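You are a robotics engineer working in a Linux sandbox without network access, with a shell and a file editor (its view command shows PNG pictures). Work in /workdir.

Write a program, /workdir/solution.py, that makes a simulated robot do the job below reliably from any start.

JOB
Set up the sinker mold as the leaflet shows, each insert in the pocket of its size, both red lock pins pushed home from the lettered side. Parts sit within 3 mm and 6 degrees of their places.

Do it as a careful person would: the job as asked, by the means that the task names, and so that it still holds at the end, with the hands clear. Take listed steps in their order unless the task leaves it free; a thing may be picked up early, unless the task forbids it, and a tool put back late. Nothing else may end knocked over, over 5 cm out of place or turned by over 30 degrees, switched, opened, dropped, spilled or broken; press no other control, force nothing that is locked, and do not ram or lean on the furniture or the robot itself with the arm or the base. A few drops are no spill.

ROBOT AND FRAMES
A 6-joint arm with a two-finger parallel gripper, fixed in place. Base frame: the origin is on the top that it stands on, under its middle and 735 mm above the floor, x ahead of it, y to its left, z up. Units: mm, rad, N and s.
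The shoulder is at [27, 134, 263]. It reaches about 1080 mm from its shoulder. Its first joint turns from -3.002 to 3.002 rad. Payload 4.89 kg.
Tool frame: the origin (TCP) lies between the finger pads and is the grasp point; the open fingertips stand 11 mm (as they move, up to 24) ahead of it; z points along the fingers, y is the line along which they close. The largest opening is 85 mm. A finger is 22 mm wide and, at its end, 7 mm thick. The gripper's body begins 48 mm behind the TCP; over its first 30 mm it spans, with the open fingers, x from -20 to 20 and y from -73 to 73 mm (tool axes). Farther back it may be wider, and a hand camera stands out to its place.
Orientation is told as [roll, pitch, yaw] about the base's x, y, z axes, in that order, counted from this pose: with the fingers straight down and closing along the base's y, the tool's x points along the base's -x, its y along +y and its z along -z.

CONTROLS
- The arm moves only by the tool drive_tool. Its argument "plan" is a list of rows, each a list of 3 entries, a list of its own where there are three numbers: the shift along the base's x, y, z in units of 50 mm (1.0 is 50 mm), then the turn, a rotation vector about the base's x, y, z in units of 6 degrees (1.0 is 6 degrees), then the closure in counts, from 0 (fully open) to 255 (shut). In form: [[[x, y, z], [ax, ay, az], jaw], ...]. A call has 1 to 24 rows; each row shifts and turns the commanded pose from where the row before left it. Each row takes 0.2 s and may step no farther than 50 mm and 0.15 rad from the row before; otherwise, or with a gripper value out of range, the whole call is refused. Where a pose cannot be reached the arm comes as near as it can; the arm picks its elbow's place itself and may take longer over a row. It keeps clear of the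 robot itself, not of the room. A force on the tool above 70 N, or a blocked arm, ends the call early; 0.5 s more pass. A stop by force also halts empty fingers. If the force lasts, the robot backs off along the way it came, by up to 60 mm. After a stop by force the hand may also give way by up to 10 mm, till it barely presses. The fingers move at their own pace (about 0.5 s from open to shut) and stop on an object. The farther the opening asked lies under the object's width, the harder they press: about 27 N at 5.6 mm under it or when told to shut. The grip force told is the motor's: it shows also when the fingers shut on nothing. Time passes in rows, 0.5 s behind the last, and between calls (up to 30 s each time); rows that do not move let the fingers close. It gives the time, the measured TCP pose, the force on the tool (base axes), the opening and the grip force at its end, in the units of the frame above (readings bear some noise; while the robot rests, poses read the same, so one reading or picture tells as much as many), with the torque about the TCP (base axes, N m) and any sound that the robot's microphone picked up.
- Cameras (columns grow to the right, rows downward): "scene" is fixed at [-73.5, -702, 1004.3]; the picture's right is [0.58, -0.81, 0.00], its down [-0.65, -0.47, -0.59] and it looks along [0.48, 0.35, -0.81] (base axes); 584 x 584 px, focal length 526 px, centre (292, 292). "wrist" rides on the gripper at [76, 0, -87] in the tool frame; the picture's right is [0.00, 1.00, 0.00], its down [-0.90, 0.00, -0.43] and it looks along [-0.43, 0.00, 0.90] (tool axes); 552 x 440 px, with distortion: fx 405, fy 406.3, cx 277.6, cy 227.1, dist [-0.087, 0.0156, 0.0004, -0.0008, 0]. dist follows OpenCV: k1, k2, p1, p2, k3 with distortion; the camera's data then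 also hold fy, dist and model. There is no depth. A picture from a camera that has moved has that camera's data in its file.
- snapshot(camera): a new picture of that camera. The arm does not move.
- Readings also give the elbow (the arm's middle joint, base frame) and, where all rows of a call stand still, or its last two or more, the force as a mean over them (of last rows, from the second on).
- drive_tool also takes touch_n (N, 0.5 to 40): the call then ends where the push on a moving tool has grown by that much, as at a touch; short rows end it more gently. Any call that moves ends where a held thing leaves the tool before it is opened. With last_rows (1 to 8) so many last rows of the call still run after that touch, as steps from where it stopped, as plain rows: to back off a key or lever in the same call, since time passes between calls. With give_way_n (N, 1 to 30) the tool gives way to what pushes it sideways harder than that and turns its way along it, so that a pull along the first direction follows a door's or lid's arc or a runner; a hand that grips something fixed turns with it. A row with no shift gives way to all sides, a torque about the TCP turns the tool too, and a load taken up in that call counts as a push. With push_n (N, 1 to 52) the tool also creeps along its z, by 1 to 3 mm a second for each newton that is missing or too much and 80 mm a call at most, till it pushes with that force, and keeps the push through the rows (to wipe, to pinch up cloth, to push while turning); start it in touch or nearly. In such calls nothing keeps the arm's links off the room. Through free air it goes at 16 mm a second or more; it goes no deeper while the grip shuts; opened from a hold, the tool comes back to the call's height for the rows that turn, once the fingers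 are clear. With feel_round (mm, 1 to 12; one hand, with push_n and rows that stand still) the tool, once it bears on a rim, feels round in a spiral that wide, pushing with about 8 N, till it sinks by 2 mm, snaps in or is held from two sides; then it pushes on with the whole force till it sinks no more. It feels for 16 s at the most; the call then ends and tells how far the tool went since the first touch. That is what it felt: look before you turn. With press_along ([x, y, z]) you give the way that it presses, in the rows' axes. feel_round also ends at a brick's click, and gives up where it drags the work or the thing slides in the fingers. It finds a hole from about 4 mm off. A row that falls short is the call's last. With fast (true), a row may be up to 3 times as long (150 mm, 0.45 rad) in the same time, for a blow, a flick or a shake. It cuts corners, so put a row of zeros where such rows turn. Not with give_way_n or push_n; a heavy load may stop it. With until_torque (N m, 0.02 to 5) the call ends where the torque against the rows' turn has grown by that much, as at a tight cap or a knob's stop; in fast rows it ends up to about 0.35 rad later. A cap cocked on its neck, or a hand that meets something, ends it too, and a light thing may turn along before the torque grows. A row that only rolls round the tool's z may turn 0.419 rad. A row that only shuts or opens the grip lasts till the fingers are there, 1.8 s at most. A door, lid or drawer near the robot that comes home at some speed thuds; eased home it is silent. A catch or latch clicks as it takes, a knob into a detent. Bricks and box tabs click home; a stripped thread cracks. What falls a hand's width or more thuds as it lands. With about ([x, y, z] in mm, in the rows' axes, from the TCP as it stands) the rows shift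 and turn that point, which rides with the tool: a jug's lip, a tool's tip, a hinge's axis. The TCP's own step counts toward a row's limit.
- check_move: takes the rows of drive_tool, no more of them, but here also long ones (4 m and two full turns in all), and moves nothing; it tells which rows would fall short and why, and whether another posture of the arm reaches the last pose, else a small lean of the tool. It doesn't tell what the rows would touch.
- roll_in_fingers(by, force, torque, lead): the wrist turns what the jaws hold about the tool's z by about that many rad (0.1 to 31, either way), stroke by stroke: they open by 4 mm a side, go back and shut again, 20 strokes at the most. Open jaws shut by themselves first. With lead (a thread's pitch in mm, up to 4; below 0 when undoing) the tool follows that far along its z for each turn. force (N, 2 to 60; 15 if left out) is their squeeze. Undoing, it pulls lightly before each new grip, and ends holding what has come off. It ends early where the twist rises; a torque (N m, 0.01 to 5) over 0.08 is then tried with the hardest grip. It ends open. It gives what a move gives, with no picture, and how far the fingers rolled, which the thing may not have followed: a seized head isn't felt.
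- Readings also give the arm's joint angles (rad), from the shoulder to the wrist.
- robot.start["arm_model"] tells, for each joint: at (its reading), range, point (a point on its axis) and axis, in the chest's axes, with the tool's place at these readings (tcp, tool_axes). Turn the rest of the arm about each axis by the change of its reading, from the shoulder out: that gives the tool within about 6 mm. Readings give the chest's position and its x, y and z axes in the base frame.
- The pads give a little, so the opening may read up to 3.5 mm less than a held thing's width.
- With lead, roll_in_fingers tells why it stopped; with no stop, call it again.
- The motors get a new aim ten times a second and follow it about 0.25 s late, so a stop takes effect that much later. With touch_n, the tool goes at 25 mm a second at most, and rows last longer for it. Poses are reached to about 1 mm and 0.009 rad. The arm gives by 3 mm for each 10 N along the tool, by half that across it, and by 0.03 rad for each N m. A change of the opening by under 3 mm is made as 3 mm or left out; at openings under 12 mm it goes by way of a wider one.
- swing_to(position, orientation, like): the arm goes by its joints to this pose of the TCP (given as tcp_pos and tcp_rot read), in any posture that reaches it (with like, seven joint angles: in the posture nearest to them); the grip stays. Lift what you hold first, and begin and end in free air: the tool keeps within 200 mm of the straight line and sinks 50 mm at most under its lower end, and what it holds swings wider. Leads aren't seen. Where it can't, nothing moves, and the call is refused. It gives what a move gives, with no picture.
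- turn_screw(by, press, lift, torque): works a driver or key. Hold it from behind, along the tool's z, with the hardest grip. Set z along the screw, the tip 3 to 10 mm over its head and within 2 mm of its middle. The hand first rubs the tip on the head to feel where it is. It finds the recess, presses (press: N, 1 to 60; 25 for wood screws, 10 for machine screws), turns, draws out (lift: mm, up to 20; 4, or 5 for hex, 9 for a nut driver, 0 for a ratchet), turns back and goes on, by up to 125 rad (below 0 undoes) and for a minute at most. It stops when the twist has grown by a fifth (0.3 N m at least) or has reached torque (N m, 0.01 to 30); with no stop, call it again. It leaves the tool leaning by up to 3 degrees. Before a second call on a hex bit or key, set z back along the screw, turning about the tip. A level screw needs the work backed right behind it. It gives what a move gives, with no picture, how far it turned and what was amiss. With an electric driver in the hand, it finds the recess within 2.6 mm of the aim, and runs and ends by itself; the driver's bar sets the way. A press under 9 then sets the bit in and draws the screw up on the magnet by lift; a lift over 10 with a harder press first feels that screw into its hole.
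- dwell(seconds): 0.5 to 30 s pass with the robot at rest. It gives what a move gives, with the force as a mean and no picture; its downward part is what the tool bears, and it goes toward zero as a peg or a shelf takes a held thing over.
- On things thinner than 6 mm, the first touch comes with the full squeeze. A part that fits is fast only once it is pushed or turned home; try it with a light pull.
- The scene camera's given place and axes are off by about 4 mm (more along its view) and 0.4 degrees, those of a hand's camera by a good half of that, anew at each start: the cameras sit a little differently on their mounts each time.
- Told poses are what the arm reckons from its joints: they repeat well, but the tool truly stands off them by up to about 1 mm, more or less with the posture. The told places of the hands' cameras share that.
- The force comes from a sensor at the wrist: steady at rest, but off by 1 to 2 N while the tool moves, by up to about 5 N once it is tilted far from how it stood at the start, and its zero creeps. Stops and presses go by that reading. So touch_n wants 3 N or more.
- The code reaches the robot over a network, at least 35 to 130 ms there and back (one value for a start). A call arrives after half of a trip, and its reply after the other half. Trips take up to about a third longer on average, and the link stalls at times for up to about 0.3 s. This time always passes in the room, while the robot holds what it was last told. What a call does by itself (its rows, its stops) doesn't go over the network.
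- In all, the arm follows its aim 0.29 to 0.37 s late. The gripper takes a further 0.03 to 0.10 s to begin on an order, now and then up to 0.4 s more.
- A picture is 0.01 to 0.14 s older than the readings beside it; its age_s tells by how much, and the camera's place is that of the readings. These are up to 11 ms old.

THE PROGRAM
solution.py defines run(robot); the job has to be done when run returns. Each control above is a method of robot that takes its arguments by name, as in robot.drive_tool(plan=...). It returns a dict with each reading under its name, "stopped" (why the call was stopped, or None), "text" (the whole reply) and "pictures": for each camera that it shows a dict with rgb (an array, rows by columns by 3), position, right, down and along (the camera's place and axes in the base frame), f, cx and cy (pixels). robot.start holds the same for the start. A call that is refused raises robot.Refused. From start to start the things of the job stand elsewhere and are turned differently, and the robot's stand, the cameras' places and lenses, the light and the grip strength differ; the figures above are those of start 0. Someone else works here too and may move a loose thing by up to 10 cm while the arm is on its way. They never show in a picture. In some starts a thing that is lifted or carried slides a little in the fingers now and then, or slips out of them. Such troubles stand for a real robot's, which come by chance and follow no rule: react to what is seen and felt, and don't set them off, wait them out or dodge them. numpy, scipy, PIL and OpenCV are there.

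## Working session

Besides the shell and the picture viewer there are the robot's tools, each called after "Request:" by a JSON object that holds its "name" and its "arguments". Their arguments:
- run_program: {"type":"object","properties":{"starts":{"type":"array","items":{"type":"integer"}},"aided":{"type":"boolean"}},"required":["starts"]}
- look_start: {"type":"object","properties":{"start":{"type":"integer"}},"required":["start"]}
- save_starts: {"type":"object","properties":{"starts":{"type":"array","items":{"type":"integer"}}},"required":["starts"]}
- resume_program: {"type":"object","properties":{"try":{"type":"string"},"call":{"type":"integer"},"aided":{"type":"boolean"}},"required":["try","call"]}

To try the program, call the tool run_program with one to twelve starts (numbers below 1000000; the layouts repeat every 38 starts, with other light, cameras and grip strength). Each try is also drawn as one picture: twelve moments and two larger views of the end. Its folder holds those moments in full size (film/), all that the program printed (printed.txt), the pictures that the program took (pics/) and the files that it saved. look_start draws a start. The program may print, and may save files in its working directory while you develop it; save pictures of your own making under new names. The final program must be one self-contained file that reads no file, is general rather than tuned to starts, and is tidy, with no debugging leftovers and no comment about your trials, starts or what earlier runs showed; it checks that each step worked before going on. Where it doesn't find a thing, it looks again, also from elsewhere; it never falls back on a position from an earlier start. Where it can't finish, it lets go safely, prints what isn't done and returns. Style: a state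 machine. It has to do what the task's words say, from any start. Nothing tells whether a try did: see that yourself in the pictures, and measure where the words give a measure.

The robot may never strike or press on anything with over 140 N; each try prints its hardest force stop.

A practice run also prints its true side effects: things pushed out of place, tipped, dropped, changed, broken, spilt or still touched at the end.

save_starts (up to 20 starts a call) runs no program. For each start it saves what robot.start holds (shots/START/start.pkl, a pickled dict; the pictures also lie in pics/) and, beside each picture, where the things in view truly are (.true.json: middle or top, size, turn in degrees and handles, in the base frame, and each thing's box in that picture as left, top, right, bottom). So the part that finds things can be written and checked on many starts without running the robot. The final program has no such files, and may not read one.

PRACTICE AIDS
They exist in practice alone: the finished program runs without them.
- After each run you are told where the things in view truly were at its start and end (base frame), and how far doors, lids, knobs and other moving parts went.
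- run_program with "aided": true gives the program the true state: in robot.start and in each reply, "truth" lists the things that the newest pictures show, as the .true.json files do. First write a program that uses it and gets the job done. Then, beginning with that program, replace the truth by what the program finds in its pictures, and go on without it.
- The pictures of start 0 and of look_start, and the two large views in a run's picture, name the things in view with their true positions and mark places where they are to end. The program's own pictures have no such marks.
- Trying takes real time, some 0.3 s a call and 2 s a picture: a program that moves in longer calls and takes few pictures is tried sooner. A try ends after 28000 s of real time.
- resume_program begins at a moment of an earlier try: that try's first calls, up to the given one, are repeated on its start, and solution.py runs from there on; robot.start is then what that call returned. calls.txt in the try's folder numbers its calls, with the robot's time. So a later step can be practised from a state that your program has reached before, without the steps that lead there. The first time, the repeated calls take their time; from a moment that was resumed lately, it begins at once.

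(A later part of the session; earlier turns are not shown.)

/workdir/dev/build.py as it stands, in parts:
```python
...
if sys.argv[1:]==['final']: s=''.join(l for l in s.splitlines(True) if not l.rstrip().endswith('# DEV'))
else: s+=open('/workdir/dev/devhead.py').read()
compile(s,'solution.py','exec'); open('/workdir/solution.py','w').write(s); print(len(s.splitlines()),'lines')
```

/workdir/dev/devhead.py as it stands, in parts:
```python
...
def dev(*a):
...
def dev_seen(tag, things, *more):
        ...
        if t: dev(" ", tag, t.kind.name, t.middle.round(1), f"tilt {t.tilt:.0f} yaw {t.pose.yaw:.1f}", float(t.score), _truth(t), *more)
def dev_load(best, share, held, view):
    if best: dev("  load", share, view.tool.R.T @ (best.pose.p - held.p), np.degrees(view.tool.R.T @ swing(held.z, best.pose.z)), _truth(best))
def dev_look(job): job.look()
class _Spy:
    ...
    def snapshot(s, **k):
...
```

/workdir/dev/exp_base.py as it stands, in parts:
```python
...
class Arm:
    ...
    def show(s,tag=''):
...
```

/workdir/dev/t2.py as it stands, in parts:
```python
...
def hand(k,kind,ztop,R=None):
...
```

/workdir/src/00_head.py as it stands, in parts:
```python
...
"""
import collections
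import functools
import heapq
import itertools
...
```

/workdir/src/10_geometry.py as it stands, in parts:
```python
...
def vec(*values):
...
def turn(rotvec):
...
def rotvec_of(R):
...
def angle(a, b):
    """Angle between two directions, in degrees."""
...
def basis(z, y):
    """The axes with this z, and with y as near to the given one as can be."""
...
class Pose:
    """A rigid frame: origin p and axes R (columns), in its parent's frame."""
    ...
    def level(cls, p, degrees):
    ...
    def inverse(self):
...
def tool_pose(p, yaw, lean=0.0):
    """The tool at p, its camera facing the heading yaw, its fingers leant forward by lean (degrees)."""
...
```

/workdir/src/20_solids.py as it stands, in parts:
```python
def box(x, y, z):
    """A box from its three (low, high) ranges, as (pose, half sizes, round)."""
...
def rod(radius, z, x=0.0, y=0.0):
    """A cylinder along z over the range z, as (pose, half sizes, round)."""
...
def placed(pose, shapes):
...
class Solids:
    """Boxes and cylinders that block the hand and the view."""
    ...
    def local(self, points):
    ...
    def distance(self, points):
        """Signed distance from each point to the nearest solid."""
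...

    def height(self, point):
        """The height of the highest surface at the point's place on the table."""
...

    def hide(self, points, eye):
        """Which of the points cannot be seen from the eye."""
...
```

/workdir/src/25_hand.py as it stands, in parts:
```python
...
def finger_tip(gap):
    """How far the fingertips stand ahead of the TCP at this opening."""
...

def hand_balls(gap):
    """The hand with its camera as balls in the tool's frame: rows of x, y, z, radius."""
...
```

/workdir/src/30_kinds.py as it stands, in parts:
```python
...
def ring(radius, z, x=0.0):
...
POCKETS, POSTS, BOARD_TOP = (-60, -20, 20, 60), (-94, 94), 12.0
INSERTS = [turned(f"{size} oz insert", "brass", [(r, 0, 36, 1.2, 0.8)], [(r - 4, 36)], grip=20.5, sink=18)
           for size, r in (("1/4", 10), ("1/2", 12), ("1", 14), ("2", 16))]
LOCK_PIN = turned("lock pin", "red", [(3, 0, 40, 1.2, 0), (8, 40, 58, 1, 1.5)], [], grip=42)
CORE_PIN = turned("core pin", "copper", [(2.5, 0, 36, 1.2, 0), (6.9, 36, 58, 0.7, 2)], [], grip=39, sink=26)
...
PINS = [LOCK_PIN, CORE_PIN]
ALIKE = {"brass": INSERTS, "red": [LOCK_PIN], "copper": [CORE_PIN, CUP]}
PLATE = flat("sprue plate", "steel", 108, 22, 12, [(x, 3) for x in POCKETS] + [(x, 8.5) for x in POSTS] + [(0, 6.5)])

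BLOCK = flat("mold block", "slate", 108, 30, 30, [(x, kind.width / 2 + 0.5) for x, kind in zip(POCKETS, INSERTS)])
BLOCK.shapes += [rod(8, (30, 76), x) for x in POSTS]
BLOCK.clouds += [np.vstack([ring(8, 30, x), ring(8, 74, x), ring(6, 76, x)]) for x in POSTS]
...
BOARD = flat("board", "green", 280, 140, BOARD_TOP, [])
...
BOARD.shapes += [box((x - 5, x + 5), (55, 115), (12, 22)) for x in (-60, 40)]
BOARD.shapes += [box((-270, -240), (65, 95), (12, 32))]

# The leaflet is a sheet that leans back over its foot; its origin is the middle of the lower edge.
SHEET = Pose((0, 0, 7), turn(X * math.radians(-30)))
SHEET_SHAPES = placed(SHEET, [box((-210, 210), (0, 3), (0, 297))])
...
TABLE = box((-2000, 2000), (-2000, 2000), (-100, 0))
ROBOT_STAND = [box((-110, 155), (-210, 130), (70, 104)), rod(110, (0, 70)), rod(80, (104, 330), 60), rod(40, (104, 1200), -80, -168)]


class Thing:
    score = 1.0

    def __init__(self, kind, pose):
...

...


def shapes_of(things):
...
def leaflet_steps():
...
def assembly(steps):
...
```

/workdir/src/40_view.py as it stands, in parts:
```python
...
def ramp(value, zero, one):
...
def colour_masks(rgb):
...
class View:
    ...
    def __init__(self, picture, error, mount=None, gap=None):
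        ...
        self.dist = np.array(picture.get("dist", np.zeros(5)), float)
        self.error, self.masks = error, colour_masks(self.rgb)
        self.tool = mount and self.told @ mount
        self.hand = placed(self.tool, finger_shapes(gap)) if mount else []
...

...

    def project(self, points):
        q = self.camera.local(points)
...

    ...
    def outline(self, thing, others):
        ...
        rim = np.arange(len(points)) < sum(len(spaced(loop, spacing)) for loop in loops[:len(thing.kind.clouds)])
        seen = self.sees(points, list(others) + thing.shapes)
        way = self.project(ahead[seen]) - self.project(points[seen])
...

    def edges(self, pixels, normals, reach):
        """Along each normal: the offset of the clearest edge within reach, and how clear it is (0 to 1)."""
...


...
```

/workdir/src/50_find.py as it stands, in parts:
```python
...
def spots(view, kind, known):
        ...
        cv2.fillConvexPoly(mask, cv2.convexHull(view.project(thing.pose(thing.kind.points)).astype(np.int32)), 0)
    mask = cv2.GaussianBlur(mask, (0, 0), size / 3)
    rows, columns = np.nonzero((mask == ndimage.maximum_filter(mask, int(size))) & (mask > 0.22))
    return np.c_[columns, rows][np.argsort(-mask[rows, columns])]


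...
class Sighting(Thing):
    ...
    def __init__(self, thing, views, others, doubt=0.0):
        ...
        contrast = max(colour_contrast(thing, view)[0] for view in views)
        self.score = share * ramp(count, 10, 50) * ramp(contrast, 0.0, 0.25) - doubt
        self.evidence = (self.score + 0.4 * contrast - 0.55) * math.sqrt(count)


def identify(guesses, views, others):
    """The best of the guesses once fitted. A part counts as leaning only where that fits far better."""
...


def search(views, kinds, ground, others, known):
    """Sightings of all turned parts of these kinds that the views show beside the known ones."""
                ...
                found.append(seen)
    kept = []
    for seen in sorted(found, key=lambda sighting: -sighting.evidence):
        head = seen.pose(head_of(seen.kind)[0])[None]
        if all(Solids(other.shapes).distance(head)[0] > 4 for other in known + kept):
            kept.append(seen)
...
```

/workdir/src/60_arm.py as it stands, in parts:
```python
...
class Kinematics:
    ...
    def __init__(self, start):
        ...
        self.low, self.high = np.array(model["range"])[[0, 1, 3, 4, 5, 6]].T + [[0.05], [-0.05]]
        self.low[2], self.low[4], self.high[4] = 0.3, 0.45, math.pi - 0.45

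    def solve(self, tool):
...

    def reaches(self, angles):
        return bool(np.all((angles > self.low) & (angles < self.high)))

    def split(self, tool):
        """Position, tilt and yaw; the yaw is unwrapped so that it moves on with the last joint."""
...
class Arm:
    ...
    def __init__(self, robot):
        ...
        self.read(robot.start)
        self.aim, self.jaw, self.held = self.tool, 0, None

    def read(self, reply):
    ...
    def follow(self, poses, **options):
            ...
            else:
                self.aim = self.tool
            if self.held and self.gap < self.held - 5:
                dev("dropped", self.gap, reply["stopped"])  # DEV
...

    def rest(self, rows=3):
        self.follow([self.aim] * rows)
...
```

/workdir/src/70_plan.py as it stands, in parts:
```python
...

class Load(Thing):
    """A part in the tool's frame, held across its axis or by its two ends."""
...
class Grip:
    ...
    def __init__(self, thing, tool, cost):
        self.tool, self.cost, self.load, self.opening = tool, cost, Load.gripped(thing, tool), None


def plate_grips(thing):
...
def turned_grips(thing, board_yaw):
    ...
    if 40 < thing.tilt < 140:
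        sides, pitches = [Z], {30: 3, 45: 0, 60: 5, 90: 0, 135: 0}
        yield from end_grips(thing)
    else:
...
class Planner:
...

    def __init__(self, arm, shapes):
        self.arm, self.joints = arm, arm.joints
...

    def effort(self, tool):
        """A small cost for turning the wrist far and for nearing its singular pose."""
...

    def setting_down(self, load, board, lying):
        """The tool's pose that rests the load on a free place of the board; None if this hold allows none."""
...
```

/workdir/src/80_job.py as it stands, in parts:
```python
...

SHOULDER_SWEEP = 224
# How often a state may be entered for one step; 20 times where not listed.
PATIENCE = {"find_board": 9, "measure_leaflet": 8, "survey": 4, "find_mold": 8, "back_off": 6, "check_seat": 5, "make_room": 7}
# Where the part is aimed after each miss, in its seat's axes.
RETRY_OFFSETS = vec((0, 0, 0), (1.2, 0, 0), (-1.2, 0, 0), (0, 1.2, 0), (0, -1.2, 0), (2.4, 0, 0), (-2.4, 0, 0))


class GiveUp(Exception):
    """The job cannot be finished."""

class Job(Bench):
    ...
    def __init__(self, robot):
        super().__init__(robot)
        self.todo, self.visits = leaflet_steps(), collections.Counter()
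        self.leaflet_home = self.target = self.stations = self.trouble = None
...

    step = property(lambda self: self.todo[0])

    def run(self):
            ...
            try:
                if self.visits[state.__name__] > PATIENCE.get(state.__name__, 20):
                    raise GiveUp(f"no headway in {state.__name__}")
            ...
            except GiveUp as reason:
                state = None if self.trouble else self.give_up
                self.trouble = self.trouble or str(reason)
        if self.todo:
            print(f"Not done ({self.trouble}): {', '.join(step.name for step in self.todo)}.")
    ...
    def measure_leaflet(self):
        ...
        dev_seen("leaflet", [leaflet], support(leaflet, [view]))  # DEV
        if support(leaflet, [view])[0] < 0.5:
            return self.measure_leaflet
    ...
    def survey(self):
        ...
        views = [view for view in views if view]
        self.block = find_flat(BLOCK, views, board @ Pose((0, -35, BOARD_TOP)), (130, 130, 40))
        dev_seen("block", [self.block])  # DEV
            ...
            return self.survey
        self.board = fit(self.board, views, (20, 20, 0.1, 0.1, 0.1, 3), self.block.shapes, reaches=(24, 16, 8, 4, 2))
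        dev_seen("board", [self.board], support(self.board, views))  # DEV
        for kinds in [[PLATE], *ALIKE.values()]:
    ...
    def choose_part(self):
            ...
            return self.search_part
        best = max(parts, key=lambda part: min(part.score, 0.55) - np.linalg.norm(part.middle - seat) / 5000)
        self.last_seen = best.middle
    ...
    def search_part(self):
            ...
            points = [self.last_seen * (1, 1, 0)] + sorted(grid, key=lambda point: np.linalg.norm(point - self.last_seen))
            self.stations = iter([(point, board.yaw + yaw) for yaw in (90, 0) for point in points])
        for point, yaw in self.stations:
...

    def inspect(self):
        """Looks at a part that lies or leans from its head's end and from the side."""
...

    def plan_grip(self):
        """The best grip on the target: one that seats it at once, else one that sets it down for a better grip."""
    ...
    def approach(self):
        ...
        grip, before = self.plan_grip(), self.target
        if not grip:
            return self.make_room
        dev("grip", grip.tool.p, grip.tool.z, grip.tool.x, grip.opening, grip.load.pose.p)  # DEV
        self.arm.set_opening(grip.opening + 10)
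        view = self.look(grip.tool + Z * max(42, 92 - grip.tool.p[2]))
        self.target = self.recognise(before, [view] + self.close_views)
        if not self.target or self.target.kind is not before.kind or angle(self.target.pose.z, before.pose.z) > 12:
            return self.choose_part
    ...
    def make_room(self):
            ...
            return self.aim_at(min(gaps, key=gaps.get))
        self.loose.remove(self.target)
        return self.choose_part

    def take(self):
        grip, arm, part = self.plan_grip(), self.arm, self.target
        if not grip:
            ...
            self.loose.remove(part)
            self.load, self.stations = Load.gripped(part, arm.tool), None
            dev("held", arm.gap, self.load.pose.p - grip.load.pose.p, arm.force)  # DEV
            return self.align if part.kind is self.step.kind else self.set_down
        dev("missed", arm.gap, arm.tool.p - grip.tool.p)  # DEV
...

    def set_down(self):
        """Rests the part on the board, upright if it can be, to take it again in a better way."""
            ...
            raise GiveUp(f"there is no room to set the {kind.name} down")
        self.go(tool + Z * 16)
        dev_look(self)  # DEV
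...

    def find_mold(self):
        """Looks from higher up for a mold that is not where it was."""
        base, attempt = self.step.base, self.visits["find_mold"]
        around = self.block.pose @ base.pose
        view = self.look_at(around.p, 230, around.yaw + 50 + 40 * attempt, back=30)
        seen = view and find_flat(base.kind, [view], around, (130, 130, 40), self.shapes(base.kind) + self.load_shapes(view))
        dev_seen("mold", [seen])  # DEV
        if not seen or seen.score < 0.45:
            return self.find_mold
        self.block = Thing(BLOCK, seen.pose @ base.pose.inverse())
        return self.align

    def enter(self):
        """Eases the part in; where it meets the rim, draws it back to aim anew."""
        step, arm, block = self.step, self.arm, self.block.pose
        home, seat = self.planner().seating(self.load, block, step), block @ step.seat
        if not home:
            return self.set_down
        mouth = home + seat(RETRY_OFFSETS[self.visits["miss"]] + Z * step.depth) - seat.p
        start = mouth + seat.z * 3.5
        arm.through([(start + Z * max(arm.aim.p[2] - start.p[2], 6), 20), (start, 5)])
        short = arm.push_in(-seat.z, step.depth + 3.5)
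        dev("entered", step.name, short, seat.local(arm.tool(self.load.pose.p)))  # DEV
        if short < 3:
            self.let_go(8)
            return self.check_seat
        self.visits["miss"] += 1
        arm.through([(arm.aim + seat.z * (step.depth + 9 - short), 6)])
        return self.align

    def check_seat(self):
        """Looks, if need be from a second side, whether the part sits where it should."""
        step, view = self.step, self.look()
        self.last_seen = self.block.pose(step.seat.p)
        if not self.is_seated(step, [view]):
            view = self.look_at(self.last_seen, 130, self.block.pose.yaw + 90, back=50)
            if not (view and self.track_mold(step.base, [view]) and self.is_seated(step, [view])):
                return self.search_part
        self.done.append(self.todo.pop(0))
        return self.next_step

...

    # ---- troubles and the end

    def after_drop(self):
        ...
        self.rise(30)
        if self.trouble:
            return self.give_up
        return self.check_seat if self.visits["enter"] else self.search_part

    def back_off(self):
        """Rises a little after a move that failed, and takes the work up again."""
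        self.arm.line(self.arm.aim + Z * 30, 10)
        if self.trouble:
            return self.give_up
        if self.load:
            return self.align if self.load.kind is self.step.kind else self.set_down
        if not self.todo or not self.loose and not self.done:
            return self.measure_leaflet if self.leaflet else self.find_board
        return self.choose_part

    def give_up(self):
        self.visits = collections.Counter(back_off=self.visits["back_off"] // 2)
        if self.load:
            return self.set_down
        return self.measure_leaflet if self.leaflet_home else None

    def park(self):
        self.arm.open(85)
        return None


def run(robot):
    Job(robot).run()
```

View /workdir/view/a.png

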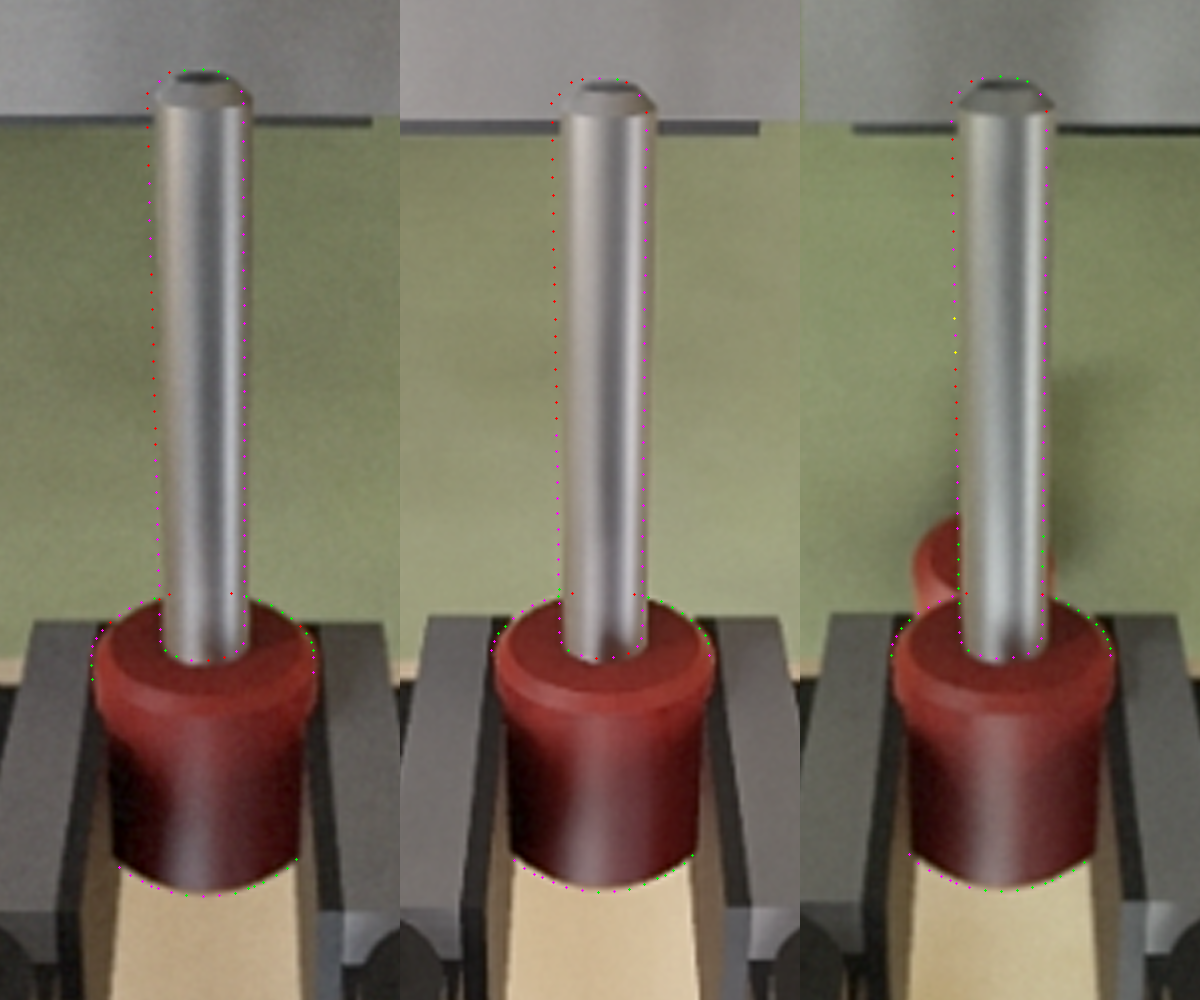

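```bash
cd /workdir && cat > dev/ed.py <<'EOF'
def sub(f,a,b,n=1):
    f='/workdir/src/'+f if '/' not in f else f
    s=open(f).read(); assert s.count(a)>=1,(f,a); assert n==0 or s.count(a)==n,(f,a,s.count(a)); open(f,'w').write(s.replace(a,b))
def cut(f,start,end,new):
    """replace from start up to (not including) end"""
    f='/workdir/src/'+f
    s=open(f).read(); i=s.index(start); j=s.index(end,i) if end else len(s); open(f,'w').write(s[:i]+new+s[j:])
EOF
python - <<'EOF'
import sys; sys.path.insert(0,'dev')
from ed import *
sub('00_head.py','import collections\n','import collections\nimport copy\n')
sub('20_solids.py','''    def height(self, point):''','''    def clearance(self, balls):
        """The least distance from balls (rows of x, y, z, radius) to the solids."""
        return (self.distance(balls[:, :3]) - balls[:, 3]).min()

    def height(self, point):''')
sub('25_hand.py','def hand_balls(gap):','@functools.lru_cache\ndef hand_balls(gap):')
# ---- kinds
sub('30_kinds.py','''for x in POSTS]

# The board''','''for x in POSTS]
BLOCK.loops += [ring(6, 76, x) for x in POSTS]

# The board''')
sub('30_kinds.py','''BOARD.shapes += [box((-270, -240), (65, 95), (12, 32))]
''','''BOARD.shapes += [box((-270, -240), (65, 95), (12, 32))]
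HOLDERS = {LOCK_PIN: [Pose((x, 106, 27), basis(-Y, X)) for x in (-200, 200)],
           CORE_PIN: [Pose((x, y, 16)) for x in (180, 235) for y in (-75, -15)]}
''')
cut('30_kinds.py','ROBOT_STAND =','\n\nclass Thing','''
# The robot's own body, with the margin that it keeps; the shoulder is given in the first joint's frame.
STAND = Solids([box((-120, 166), (-221, 141), (60, 115)), rod(110, (0, 70)), rod(98, (104, 348), 60),
                rod(40, (104, 1200), -80, -168)])
SHOULDER = Solids(placed(Pose(R=basis(Y, X)), [rod(94, (0, 244))]))
''')
# ---- view
sub('40_view.py','''        self.error, self.masks = error, colour_masks(self.rgb)
''','''        self.error, self.masks, self.least_crossing = error, colour_masks(self.rgb), 0.0
''')
sub('40_view.py','''    def project(self, points):''','''    def ends_only(self):
        """The same view, blind to edges that run up and down the picture."""
        view = copy.copy(self)
        view.least_crossing = 0.5
        return view

    def project(self, points):''')
cut('40_view.py','        seen = self.sees(points, list(others) + thing.shapes)','    def edges(','''        way = self.project(ahead) - self.project(points)
        normals = way[:, ::-1] * (1, -1) / (np.linalg.norm(way, axis=1, keepdims=True) + 1e-9)
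        seen = self.sees(points, list(others) + thing.shapes) & (np.abs(normals[:, 1]) >= self.least_crossing)
        return points[seen], normals[seen], rim[seen]

''')
# ---- find
sub('50_find.py','''    mask = cv2.GaussianBlur(mask, (0, 0), size / 3)
''','''    mask = cv2.GaussianBlur(mask, (0, 0), size / 3) - 0.5 * cv2.GaussianBlur(mask, (0, 0), size * 1.5)
''')
sub('50_find.py','(mask > 0.22))','(mask > 0.16))')
sub('50_find.py','''        self.score = share * ramp(count, 10, 50) * ramp(contrast, 0.0, 0.25) - doubt
''','''        buried = bool(others) and Solids(others).distance(self.pose(head_of(self.kind)[0])[None])[0] < -3
        self.score = share * ramp(count, 10, 50) * ramp(contrast, 0.0, 0.25) - doubt - buried
''')
cut('50_find.py','def search(','    kept = []','''def search(views, kinds, ground, others, known, expected):
    """Sightings of all turned parts of these kinds that the views show beside the known ones."""
    def showing(point):
        return [view for view in views if view.sees(point[None], border=0)[0]]

    found = [identify([thing], showing(thing.middle), others) for thing in expected if showing(thing.middle)]
    for view in views:
        for pixel in spots(view, kinds[0], known + [seen for seen in found if seen.score > 0.65])[:8]:
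            near = showing(view.on_level(pixel, 25)) or [view]
            found += filter(None, [identify(resting_guesses(view, pixel, kinds, ground), near, others)])
''')
sub('50_find.py','''        if all(Solids(other.shapes).distance(head)[0] > 4 for other in known + kept):''','''        if seen.score > 0.4 and all(Solids(other.shapes).distance(head)[0] > 4 for other in known + kept):''')
# ---- arm
sub('60_arm.py','''        self.low[2], self.low[4], self.high[4] = 0.3, 0.45, math.pi - 0.45
''','''        self.low[[0, 1, 2, 4]], self.high[[2, 4]] = (-1.83, -0.9, 0.35, 0.45), (2.69, 2.69)
''')
cut('60_arm.py','    def reaches(','    def split(','''    def leeway(self, angles, balls):
        """About how far the arm is from a joint's end, and the balls from the robot's body."""
        turned_balls = np.c_[Pose.level(self.origin, math.degrees(angles[0])).local(balls[:, :3]), balls[:, 3]]
        return min(300 * np.minimum(angles - self.low, self.high - angles).min(),
                   STAND.clearance(balls), SHOULDER.clearance(turned_balls[:-4]))

''')
sub('60_arm.py','''        self.aim, self.jaw, self.held = self.tool, 0, None
''','''        self.aim, self.jaw, self.held, self.way_back = self.tool, 0, None, None
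''')
sub('60_arm.py','''                self.aim = self.tool
''','''                nearest = np.argmin([np.linalg.norm(aim.p - self.tool.p) for aim in aims])
                self.aim, self.way_back = self.tool, aims[max(nearest - 2, 0)]
''')
sub('60_arm.py','''    def rest(self, rows=3):''','''    def retreat(self):
        """Goes a little way back along the last move that fell short."""
        goal, self.way_back = self.way_back, None
        if goal:
            self.line(goal, 15)

    def rest(self, rows=3):''')
# ---- planner
cut('70_plan.py','    def __init__(self, arm, shapes):','    def effort(','''    def __init__(self, arm, shapes, leeway=0.0):
        self.arm, self.joints, self.leeway = arm, arm.joints, leeway
        self.shapes, self.solids = shapes, Solids(shapes + [TABLE])

    def room(self, tool, gap, load=None):
        """The least free room round load, hand and wrist at a pose; OUT_OF_REACH if the arm cannot take it."""
        (angles, wrist), hand = self.joints.solve(tool), hand_balls(round(gap, 1))
        probes = (tool @ load.pose)(load.kind.probes) if load else np.zeros((0, 3))
        balls = np.vstack([np.c_[probes, np.zeros(len(probes))], np.c_[tool(hand[:, :3]), hand[:, 3]], wrist])
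        return self.solids.clearance(balls) if self.joints.leeway(angles, balls) > self.leeway else OUT_OF_REACH

''')
sub('70_plan.py','''class Load(Thing):''','''OUT_OF_REACH = -1000.0


class Load(Thing):''')
cut('70_plan.py','    def setting_down(',None,'''    def rests(self, load, board, lying):
        """Poses of the tool that rest the load on a free place of the board, the best first."""
        def cost(tool):
            middle = (tool @ load.pose)(load.kind.middle)
            free = self.solids.distance(np.c_[ring(22, 0)[::4, :2] + middle[:2], np.full(9, 38)]).min()
            if load.kind is not PLATE and free < 18 or self.room(tool + Z * 4, load.width, load) < 2:
                return None
            tight = self.descent_cost(tool, load.width + 16)
            return tight if tight is None else tight + 26 - min(free, 26)

        tools = [pose @ load.pose.inverse() for pose in resting_poses(load.kind, board, lying)]
        options = [(np.linalg.norm(tool.p - board((-60, -60, 0))) / 40 + 20 * drop, tool + Z * drop)
                   for tool in tools if angle(tool.z, -Z) < 65 for drop in ((0, 6) if lying else (0,))]
        return cheapest_first(options, cost)

    def hop(self, start, goal, gap, load):
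        """The stops of a move up, across and down, no higher than need be; None if there is no such way."""
        def at(height):
            return [Pose(np.r_[stop.p[:2], height], stop.R) for stop in (start, goal)]

        low = max(start.p[2], goal.p[2])
        if np.linalg.norm((goal.p - start.p)[:2]) < 12 and np.linalg.norm(rotvec_of(goal.R @ start.R.T)) < 0.2:
            return at(low) + [goal]
        for height in np.arange(low, 640, 12):
            above_start, above_goal = at(height)
            if all(self.room(pose, gap, load) > 11 for pose in self.joints.between(above_goal, above_start, 14)):
                upright = self.joints.between(start, above_start, 25) + self.joints.between(goal, above_goal, 25)
                reached = all(self.room(pose, gap) > OUT_OF_REACH for pose in upright)
                return [above_start, above_goal, goal] if reached else None
        return None

    def route(self, goal, gap, load, hub):
        """Hops to the goal, by way of the hub if it cannot be done at once; None if there is no way."""
        airspace = Planner(self.arm, self.shapes + [(TABLE[0] + Z * 44, *TABLE[1:])], leeway=-6)
        start = self.arm.aim
        for between in ([], [hub], [Pose(hub.p, start.R), hub], [hub, Pose(hub.p, goal.R)],
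                        [Pose(hub.p, start.R), hub, Pose(hub.p, goal.R)]):
            stops = [start] + between + [goal]
            hops = list(itertools.takewhile(bool, (airspace.hop(a, b, gap, load) for a, b in zip(stops, stops[1:]))))
            if len(hops) > len(between):
                return hops
        return None

    def viewpoints(self, point, height, yaws, gap, load=None, back=0.0):
        """Poses from which the camera sees a point, the TCP height above it and back short of it; the best first."""
        def cost(tool):
            hidden = self.solids.hide(np.r_[point[:2], 50 + point[2] / 2][None], tool((76, 0, -87)))[0]
            return 30 * hidden if self.room(tool, gap, load) > 14 else None

        options = []
        for (rank, yaw), lean, more in itertools.product(enumerate(yaws), (0, 18, -18, 36), (0, 45, 110)):
            tool = tool_pose(point, yaw, lean)
            options.append((2 * rank + 0.25 * abs(lean) + 0.08 * more, tool + tool.x * back - tool.z * (height + more)))
        return cheapest_first(options, cost)
''')
sub('70_plan.py','''        sides, pitches = [Z], {30: 3, 45: 0, 60: 5, 90: 0, 135: 0}
''','''        sides, pitches = [Z], {45: 0, 60: 2, 70: 8, 90: 18} if kind is LOCK_PIN else {30: 3, 45: 0, 60: 5, 90: 0, 135: 0}
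''')
EOF
cat > src/75_bench.py <<'EOF'


# ---------------------------------------------------------------- the bench

class Bench:
    """The things on the table as last seen, and the moves and looks among them."""

    def __init__(self, robot):
        self.robot, self.arm = robot, Arm(robot)
        self.camera_error, self.pads_middle = np.zeros(7), 0.0
        self.mount = View(robot.start["pictures"]["wrist"], self.camera_error).told.inverse() @ self.arm.tool
        self.board = self.block = self.leaflet = self.load = None
        self.done, self.loose, self.mistaken = [], [], []

    def seated(self, *left_out):
        return [Thing(step.kind, self.block.pose @ step.seat) for step in self.done if step not in left_out]

    def shapes(self, *left_out):
        """The solids of all things but those left out, which may be named as things, kinds or steps."""
        things = [self.board, self.block, self.leaflet] + self.seated(*left_out) + self.loose
        return shapes_of(thing for thing in things if thing and thing not in left_out and thing.kind not in left_out)

    def load_shapes(self, view):
        return placed(view.tool @ self.load.pose, self.load.kind.shapes) if self.load else []

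    def ground(self):
        """What a loose part may rest on."""
        plates = [thing for thing in self.seated() + self.loose if thing.kind is PLATE]
        return Solids(shapes_of([self.board, self.block] + plates))

    def holders(self, kinds):
        """Parts of these kinds as they would sit in the board's racks and cradles."""
        return [Thing(kind, self.board.pose @ pose) for kind in kinds for pose in HOLDERS.get(kind, ())]

    def mold_top(self):
        """The mold's uppermost slab, in the block's frame."""
        return next((Thing(PLATE, step.seat) for step in self.done if step.kind is PLATE), Thing(BLOCK, Pose()))

    # ---- moving and looking

    def planner(self, *left_out):
        return Planner(self.arm, self.shapes(*left_out))

    def way_to(self, goal):
        hub = tool_pose(self.board.pose((60, -40, 200)), self.board.pose.yaw - 45)
        return self.planner().route(goal, max(self.arm.gap, 85.2 - self.arm.jaw / 3), self.load, hub)

    def go(self, goal):
        hops = self.way_to(goal)
        if not hops:
            raise Blocked
        self.arm.through([leg for hop in hops for leg in zip(hop, (20 if self.load else 30, 48, 30))])

    def look(self, goal=None):
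        if goal:
            self.go(goal)
        picture = self.robot.snapshot(camera="wrist")["pictures"]["wrist"]
        return View(picture, self.camera_error, self.mount, self.arm.gap)

    def look_at(self, point, height, yaw, back=0.0):
        """A view of a point, the camera facing yaw if the arm can manage that; None if it cannot be seen."""
        if not self.load:
            self.arm.set_opening(85)
        yaws = [yaw + a for a in (0, 30, -30, 90, -90, 180)]
        goals = self.planner().viewpoints(point, height, yaws, 85, self.load, back)
        goal = next(filter(self.way_to, itertools.islice(goals, 4)), None)
        return goal and self.look(goal)

    def scene_view(self):
        return View(self.robot.snapshot(camera="scene")["pictures"]["scene"], np.zeros(7))

    def rise(self, height):
        self.arm.through([(self.arm.aim + Z * height, 15)])

    def let_go(self, extra):
        """Opens by extra and lifts the fingers clear."""
        self.arm.open(self.load.width + extra)
        self.load = None
        self.rise(45)

    # ---- measuring

    def doubt(self, seen, views):
        """How much speaks against a sighting: it is far off the board, printed on the leaflet, or misled before."""
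        sheet = placed(self.leaflet.pose, SHEET_SHAPES)
        printed = not any(view.sees(seen.pose(seen.kind.probes), sheet).any() for view in views)
        misled = sum(thing.kind is seen.kind and np.linalg.norm(thing.middle - seen.middle) < 20 for thing in self.mistaken)
        return printed + 0.15 * misled + max(Solids(self.board.shapes).distance(seen.middle[None])[0] - 80, 0) / 700

    def take_stock(self, views, kinds, least=0.45):
        """Replaces the loose parts of these kinds that the views should show by those that they do show."""
        self.loose = [thing for thing in self.loose if thing.kind not in kinds
                      or not any(view.sees(thing.middle[None], self.shapes(thing), border=40)[0] for view in views)]
        if PLATE in kinds:
            centre = np.mean([view.on_level(view.centre, 25) for view in views], axis=0)
            levels = [Pose.level((*centre[:2], z), self.board.pose.yaw) for z in (22, BOARD_TOP)]
            found = [find_flat(PLATE, views, level, (220, 220, 90), self.shapes()) for level in levels]
            found = [max(found, key=lambda seen: seen.evidence)]
        else:
            known = [thing for thing in self.seated() + self.loose if thing.kind is not PLATE]
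            found = search(views, kinds, self.ground(), self.shapes(self.leaflet), known, self.holders(kinds))
        for seen in found:
            seen.score -= self.doubt(seen, views)
        dev_seen("stock", [seen for seen in found if seen.score > 0.3])  # DEV
        self.loose += [seen for seen in found if seen.score > least]

    def recognise(self, thing, views):
        """What the views show at a loose thing's place, put on the list in its stead; None if nothing is there."""
        self.loose.remove(thing)
        others = self.shapes(self.leaflet)
        if thing.kind is PLATE:
            seen = Sighting(fit(thing, views, LEVEL, others, reaches=(16, 10, 5, 3, 2)), views, others)
        else:
            pixel = views[0].project(thing.pose(head_of(thing.kind)[0])[None])[0]
            guesses = resting_guesses(views[0], pixel, ALIKE[thing.kind.colour], self.ground())
            seen = identify([thing], views, others, guesses)
        dev_seen("recognise", [seen], support(seen, views[:1], others))  # DEV
        if seen.score < 0.45 or support(seen, views[:1], others)[0] < 0.4:
            self.mistaken.append(thing)
            return None
        self.loose.append(seen)
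        return seen

    def measure_load(self, view):
        """Measures how the part lies in the fingers, where it may have slid. False if it is not to be seen.

        The sides of a shiny pin mislead, so a pin is measured by its ends and taken to be centred by the pads.
        """
        kind, held, others = self.load.kind, view.tool @ self.load.pose, self.shapes()
        view, slack = (view.ends_only(), (1, 0.01, 1, 0.01, 2, 0.01)) if kind in PINS else (view, (1, 0.4, 1, 0.3, 3, 0.3))
        pads = view.tool(Z * (finger_tip(self.load.width) - 8))
        readings = []
        for slide, pivot in itertools.product((0, 3, 6, 10, 15), (0, 8, -8, 18, -18)):
            R = turn(view.tool.y * math.radians(pivot))
            guess = Thing(kind, Pose(pads + R @ (held.p - pads) - Z * slide, R @ held.R))
            thing = fit(guess, [view], slack, others, axes=view.tool.R)
            doubt = 0.12 * bool(slide or pivot) + 0.004 * (slide + abs(pivot))
            readings.append((support(thing, [view], others)[0] - doubt, thing))
        share, best = max(readings, key=lambda reading: reading[0])
        dev_load(best, share, held, view, readings[0][0])  # DEV
        if share > 0.35:
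            self.load = Load(kind, view.tool.inverse() @ best.pose)
            self.pads_middle = self.load.middle[1] if kind in INSERTS else self.pads_middle
        return share > 0.35

    def track_mold(self, base, views):
        """Measures the mold anew: as a whole, by its top, then by the base. False if it is not where it was."""
        in_hand, before, top = self.load_shapes(views[0]), self.block, self.mold_top()
        self.block = Thing(BLOCK, fit(Thing(assembly(self.done), before.pose), views, (2, 2, 0.2, 0.1, 0.1, 0.5),
                                      shapes_of(self.loose) + in_hand, reaches=(12, 8, 4, 2)).pose)
        for piece in (top, base):
            others = self.shapes(piece.kind) + in_hand
            seen = fit(Thing(piece.kind, self.block.pose @ piece.pose), views, (0.6, 0.6, 0.1, 0.05, 0.05, 0.2), others,
                       reaches=(3, 2, 2))
            self.block = Thing(BLOCK, seen.pose @ piece.pose.inverse())
            share, count = support(seen, views, others)
            dev("mold", piece.kind.name, share, count, before.pose.local(self.block.pose.p), self.block.pose.yaw - before.pose.yaw)  # DEV
            if piece is top and (share < 0.5 or count < 25):
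                self.block = before
                return False
        return True

    def standing_out(self, step, views):
        """How far the step's part stands out of its seat; None if it is not in there at all."""
        seat, others, readings = self.block.pose @ step.seat, self.shapes(step), []
        for out in np.arange(0, step.depth, 4):
            seen = fit(Thing(step.kind, seat + seat.z * out), views, (0.5, 0.5, 3, 2, 2, 1), others, axes=seat.R)
            share, count = support(seen, views, others)
            off = seat.local(seen.middle) - step.kind.middle
            if not out: dev("seated?", step.name, share, count, off, angle(seen.pose.z, seat.z))  # DEV
            if count > 20 and np.linalg.norm(off[:2]) < 2.5 and off[2] > -3:
                readings.append((share - 0.08 * bool(out), off[2]))
        share, out = max(readings, default=(0, 0))
        return out if share > 0.45 else None
EOF
python - <<'EOF'
import sys; sys.path.insert(0,'/workdir/dev')
from ed import *
cut('50_find.py','def identify(','def search(','''def identify(favoured, views, others, guesses=()):
    """The best guess once fitted. Other guesses than the favoured, and leaning ones, have to fit clearly better."""
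    resting = [Sighting(fit(thing, views, RESTING, others, reaches=(5, 3, 2)), views, others, 0.04 * (thing not in favoured))
               for thing in [*favoured, *guesses]]
    resting.sort(key=lambda seen: -seen.evidence)
    leaning = [Sighting(fit(seen, views, LEANING, others, reaches=(6, 6, 4, 3, 2)), views, others, 0.1)
               for seen in resting[:5] if len(views) > 1]
    return max(resting + leaning, key=lambda seen: seen.evidence, default=None)


''')
f='80_job.py'
cut(f,'SHOULDER_SWEEP = 224','class GiveUp','''SHOULDER_SWEEP = 224
# How often a state may be entered for one step; 24 times where not listed.
PATIENCE = {"find_board": 9, "measure_leaflet": 8, "survey": 4, "find_mold": 8, "back_off": 8, "check_seat": 8,
            "make_room": 7, "park": 2}
# Where the part is aimed after each miss, in its seat's axes.
RETRY_OFFSETS = vec((0, 0, 0), (1.2, 0, 0), (-1.2, 0, 0), (0, 1.2, 0), (0, -1.2, 0), (2.4, 0, 0), (-2.4, 0, 0))


''')
cut(f,'        self.todo, self.visits = leaflet_steps()','    step = property','''        self.todo, self.visits, self.final_checks = leaflet_steps(), collections.Counter(), 0
        self.leaflet_home = self.target = self.stations = self.last_seen = self.trouble = None
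        self.leaflet_shift, self.close_views, self.releases = np.zeros(3), [], {}

''')
sub(f,'PATIENCE.get(state.__name__, 20)','PATIENCE.get(state.__name__, 24)')
sub(f,'''                state = None if self.trouble else self.give_up
                self.trouble = self.trouble or str(reason)
''','''                if self.trouble:
                    state = None if state == self.park else self.park
                else:
                    state, self.trouble, self.visits = self.give_up, str(reason), collections.Counter()
''')
sub(f,'if support(leaflet, [view])[0] < 0.5:','if support(leaflet, [view])[0] < 0.4:')
sub(f,'''        self.board = fit(self.board, views, (20, 20, 0.1, 0.1, 0.1, 3), self.block.shapes, reaches=(24, 16, 8, 4, 2))
''','''        boards = [fit(Thing(BOARD, pose), views, (20, 20, 0.1, 0.1, 0.1, 3), self.block.shapes, reaches=reaches)
                  for pose, reaches in ((board, (24, 16, 8, 4, 2)), (self.block.pose @ BLOCK_ON_BOARD.inverse(), (4, 2)))]
        self.board = max(boards, key=lambda thing: support(thing, views)[0])
''')
sub(f,'board @ Pose((0, -35, BOARD_TOP))','board @ BLOCK_ON_BOARD')
sub('30_kinds.py','HOLDERS = {','BLOCK_ON_BOARD = Pose((0, -35, BOARD_TOP))\nHOLDERS = {')
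sub(f,'min(part.score, 0.55) -','min(part.score, 0.65) -')
cut(f,'            self.stations = iter(','    def inspect(','''            self.stations = iter([(point, board.yaw + yaw, least) for yaw, least in ((90, 0.55), (0, 0.35)) for point in points])
        for point, yaw, least in self.stations:
            view = self.look_at(point, 200, yaw, back=20)
            if view:
                self.take_stock([view], kinds, least)
            if any(thing.kind is self.step.kind for thing in self.loose):
                return self.choose_part
        raise GiveUp(f"the {self.step.kind.name} is not to be found")

    def aim_at(self, part):
        self.target, self.close_views = part, []
        dev("target", part.kind.name)  # DEV
        stowed = any(np.linalg.norm(part.middle - held.middle) < 4 for held in self.holders([part.kind]))
        return self.approach if part.tilt < 5 or stowed else self.inspect

''')
cut(f,'    def plan_grip(','        if not grip:','''    def useful_grips(self, part, or_any):
        """Grips that seat the part, then those that stand it up for a better grip, then (or_any) those that lay it down."""
        planner, kind, board = self.planner(part), part.kind, self.board.pose
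        grips = plate_grips(part) if kind is PLATE else turned_grips(part, board.yaw)
        usable = cheapest_first([(grip.cost, grip) for grip in grips], planner.grip_cost)
        uses = [lambda load: kind is self.step.kind and planner.seating(load, self.block.pose, self.step),
                lambda load: kind not in PINS and any(planner.rests(load, board, lying=False)),
                lambda load: or_any and kind is not PLATE and any(planner.rests(load, board, lying=True))]
        return (grip for use, grips in zip(uses, itertools.tee(usable, 3)) for grip in grips if use(grip.load))

    def plan_grip(self):
        """The best grip on the target that the arm can get to."""
        for grip in itertools.islice(self.useful_grips(self.target, or_any=True), 12):
            self.arm.set_opening(grip.opening + 10)
            if self.way_to(grip.hover):
                return grip
        return None

    def approach(self):
        """Hovers over the grip and looks again, until the part is where it was thought to be."""
        grip, before = self.plan_grip(), self.target
''')
sub(f,'''        self.arm.set_opening(grip.opening + 10)
        view = self.look(grip.tool + Z * max(42, 92 - grip.tool.p[2]))
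        self.target = self.recognise(before, [view] + self.close_views)
''','''        self.target = self.recognise(before, [self.look(grip.hover)] + self.close_views)
''')
sub('70_plan.py','''        self.tool, self.cost, self.load, self.opening = tool, cost, Load.gripped(thing, tool), None
''','''        self.tool, self.cost, self.load, self.opening = tool, cost, Load.gripped(thing, tool), None
        self.hover = tool + Z * max(42, 92 - tool.p[2])
''')
sub(f,'''        self.loose.remove(self.target)
        return self.choose_part

    def take''','''        self.loose.remove(self.target)
        self.mistaken.append(self.target)
        return self.choose_part

    def take''')
sub(f,'''            self.load, self.stations = Load.gripped(part, arm.tool), None
''','''            self.load, self.stations = Load.gripped(part, arm.tool), None
            self.load.pose += Y * self.pads_middle
''')
cut(f,'    def set_down(','        self.go(tool + Z * 16)','''    def resting_place(self):
        """Where to set the load down: upright if it can be, else lying so that the next grip gets it further."""
        load, planner = self.load, self.planner()
        upright = planner.rests(load, self.board.pose, lying=False) if load.kind not in PINS else ()
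        lying = list(itertools.islice(planner.rests(load, self.board.pose, lying=True), 30))
        helpful = (tool for tool in lying if self.todo and load.kind is self.step.kind
                   and any(self.useful_grips(Thing(load.kind, tool @ load.pose), or_any=False)))
        tools = itertools.chain(itertools.islice(upright, 8), helpful, lying)
        return next((tool for tool in tools if self.way_to(tool + Z * 16)), None)

    def set_down(self):
        """Rests the part on the board, to take it again in a better way."""
        kind, arm, tool = self.load.kind, self.arm, self.resting_place()
        if not tool:
            raise GiveUp(f"there is no room to set the {kind.name} down")
''')
cut(f,'    def find_mold(','    # ---- troubles','''    def find_mold(self):
        """Looks from higher up for a mold that is not where it was."""
        top, attempt = self.mold_top(), self.visits["find_mold"]
        around = self.block.pose @ top.pose
        view = self.look_at(around.p, 230, around.yaw + 50 + 40 * attempt, back=30)
        seen = view and find_flat(top.kind, [view], around, (130, 130, 40), shapes_of(self.loose) + self.load_shapes(view))
        dev_seen("mold", [seen])  # DEV
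        if not seen or seen.score < 0.45:
            return self.find_mold
        self.block = Thing(BLOCK, seen.pose @ top.pose.inverse())
        return self.align if self.load else self.check_seat if self.todo else self.check_mold

    def enter(self):
        """Eases the part in; where it meets the rim, draws it back to aim anew."""
        step, arm, block = self.step, self.arm, self.block.pose
        home, seat = self.planner().seating(self.load, block, step), block @ step.seat
        if not home:
            return self.set_down
        start = home + seat(RETRY_OFFSETS[self.visits["miss"]] + Z * (step.depth + 3.5)) - seat.p
        arm.through([(start + Z * max(arm.aim.p[2] - start.p[2], 6), 20)])
        if not arm.line(start, 2.5, touch_n=3.5):
            dev("early touch", arm.tool.p - start.p, arm.force)  # DEV
            arm.through([(arm.aim + Z * 1.3, 5)])
            if arm.aim.p[2] > start.p[2] + 4:
                self.rise(20)
                return self.set_down
        short = arm.push_in(-seat.z, step.depth + 3.5)
        dev("entered", step.name, short, seat.local(arm.tool(self.load.pose.p)))  # DEV
        if short < 3:
            return self.release
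        self.visits["miss"] += 1
        arm.through([(arm.aim + seat.z * (step.depth + 9 - short), 6)])
        return self.align

    def release(self):
        self.releases[self.step] = self.block.pose.inverse() @ self.arm.tool, self.load
        self.let_go(8)
        return self.check_seat

    def check_seat(self):
        """Looks, if need be from a second side, whether the part sits where it should."""
        step = self.step
        self.last_seen = self.block.pose(step.seat.p)
        out = self.standing_out(step, [self.look()])
        if out is None or out > 2.5:
            views = [self.look_at(self.last_seen, 130, self.block.pose.yaw + a, back=50) for a in (90, 20)]
            views = [view for view in views if view]
            if not (views and self.track_mold(step.base, views)):
                return self.find_mold
            out = self.standing_out(step, views)
        if out is None:
            return self.search_part
        if out > 2.5:
            return self.press_home(out)
        self.done.append(self.todo.pop(0))
        return self.next_step

    def press_home(self, out):
        """Takes hold of a part that stands out of its seat, and pushes it on."""
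        step, arm, way = self.step, self.arm, -(self.block.pose @ self.step.seat).z
        if step not in self.releases:
            return self.search_part
        tool, load = self.releases[step]
        tool = self.block.pose @ tool - way * out
        arm.set_opening(load.width + 10)
        self.go(tool + Z * 45)
        if arm.line(tool, 5, touch_n=5) and arm.close_on(load.width):
            arm.push_in(way, max(out, 4))
        arm.open(load.width + 8)
        self.rise(45)
        return self.check_seat

    def check_mold(self):
        """A last look at all the parts that show; one that has left its place is taken up again."""
        block, self.final_checks = self.block.pose, self.final_checks + 1
        if self.final_checks > 4:
            raise GiveUp("the last look at the mold leaves doubt")
        views = [self.look_at(block((x, 0, 50)), 130, block.yaw + 90, back=40) for x in (50, -50)]
        views = [view for view in views if view]
        if not (views and self.track_mold(self.mold_top(), views)):
            return self.find_mold
        for step in self.done:
            out = 0 if step.kind in INSERTS else self.standing_out(step, views)
            if out is None or out > 2.5:
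                self.done.remove(step)
                self.todo.append(step)
                return self.check_seat
        return self.measure_leaflet

''')
cut(f,'    def back_off(','def run(robot)','''    def back_off(self):
        """Draws back after a move that failed, and takes the work up again."""
        self.arm.retreat()
        if self.trouble:
            return self.give_up
        if self.load:
            return self.align if self.load.kind is self.step.kind else self.set_down
        if not self.todo or not self.loose and not self.done:
            return self.measure_leaflet if self.leaflet else self.find_board
        return self.check_seat if self.step in self.releases else self.choose_part

    def give_up(self):
        if self.load:
            return self.set_down
        return self.measure_leaflet if self.leaflet_home else self.park

    def park(self):
        """Ends with an open, empty hand; what it still holds is first lowered till it touches."""
        if self.load:
            self.arm.line(self.arm.aim - Z * self.arm.aim.p[2], 5, touch_n=4)
            self.let_go(16)
        self.arm.open(85)
        return None


''')
sub('dev/devhead.py','def dev_load(best, share, held, view):\n    if best: dev("  load", share,','def dev_load(best, share, held, view, first):\n    if best: dev("  load", share, first,')
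EOF
python dev/build.py
```

```text
1642 lines
```

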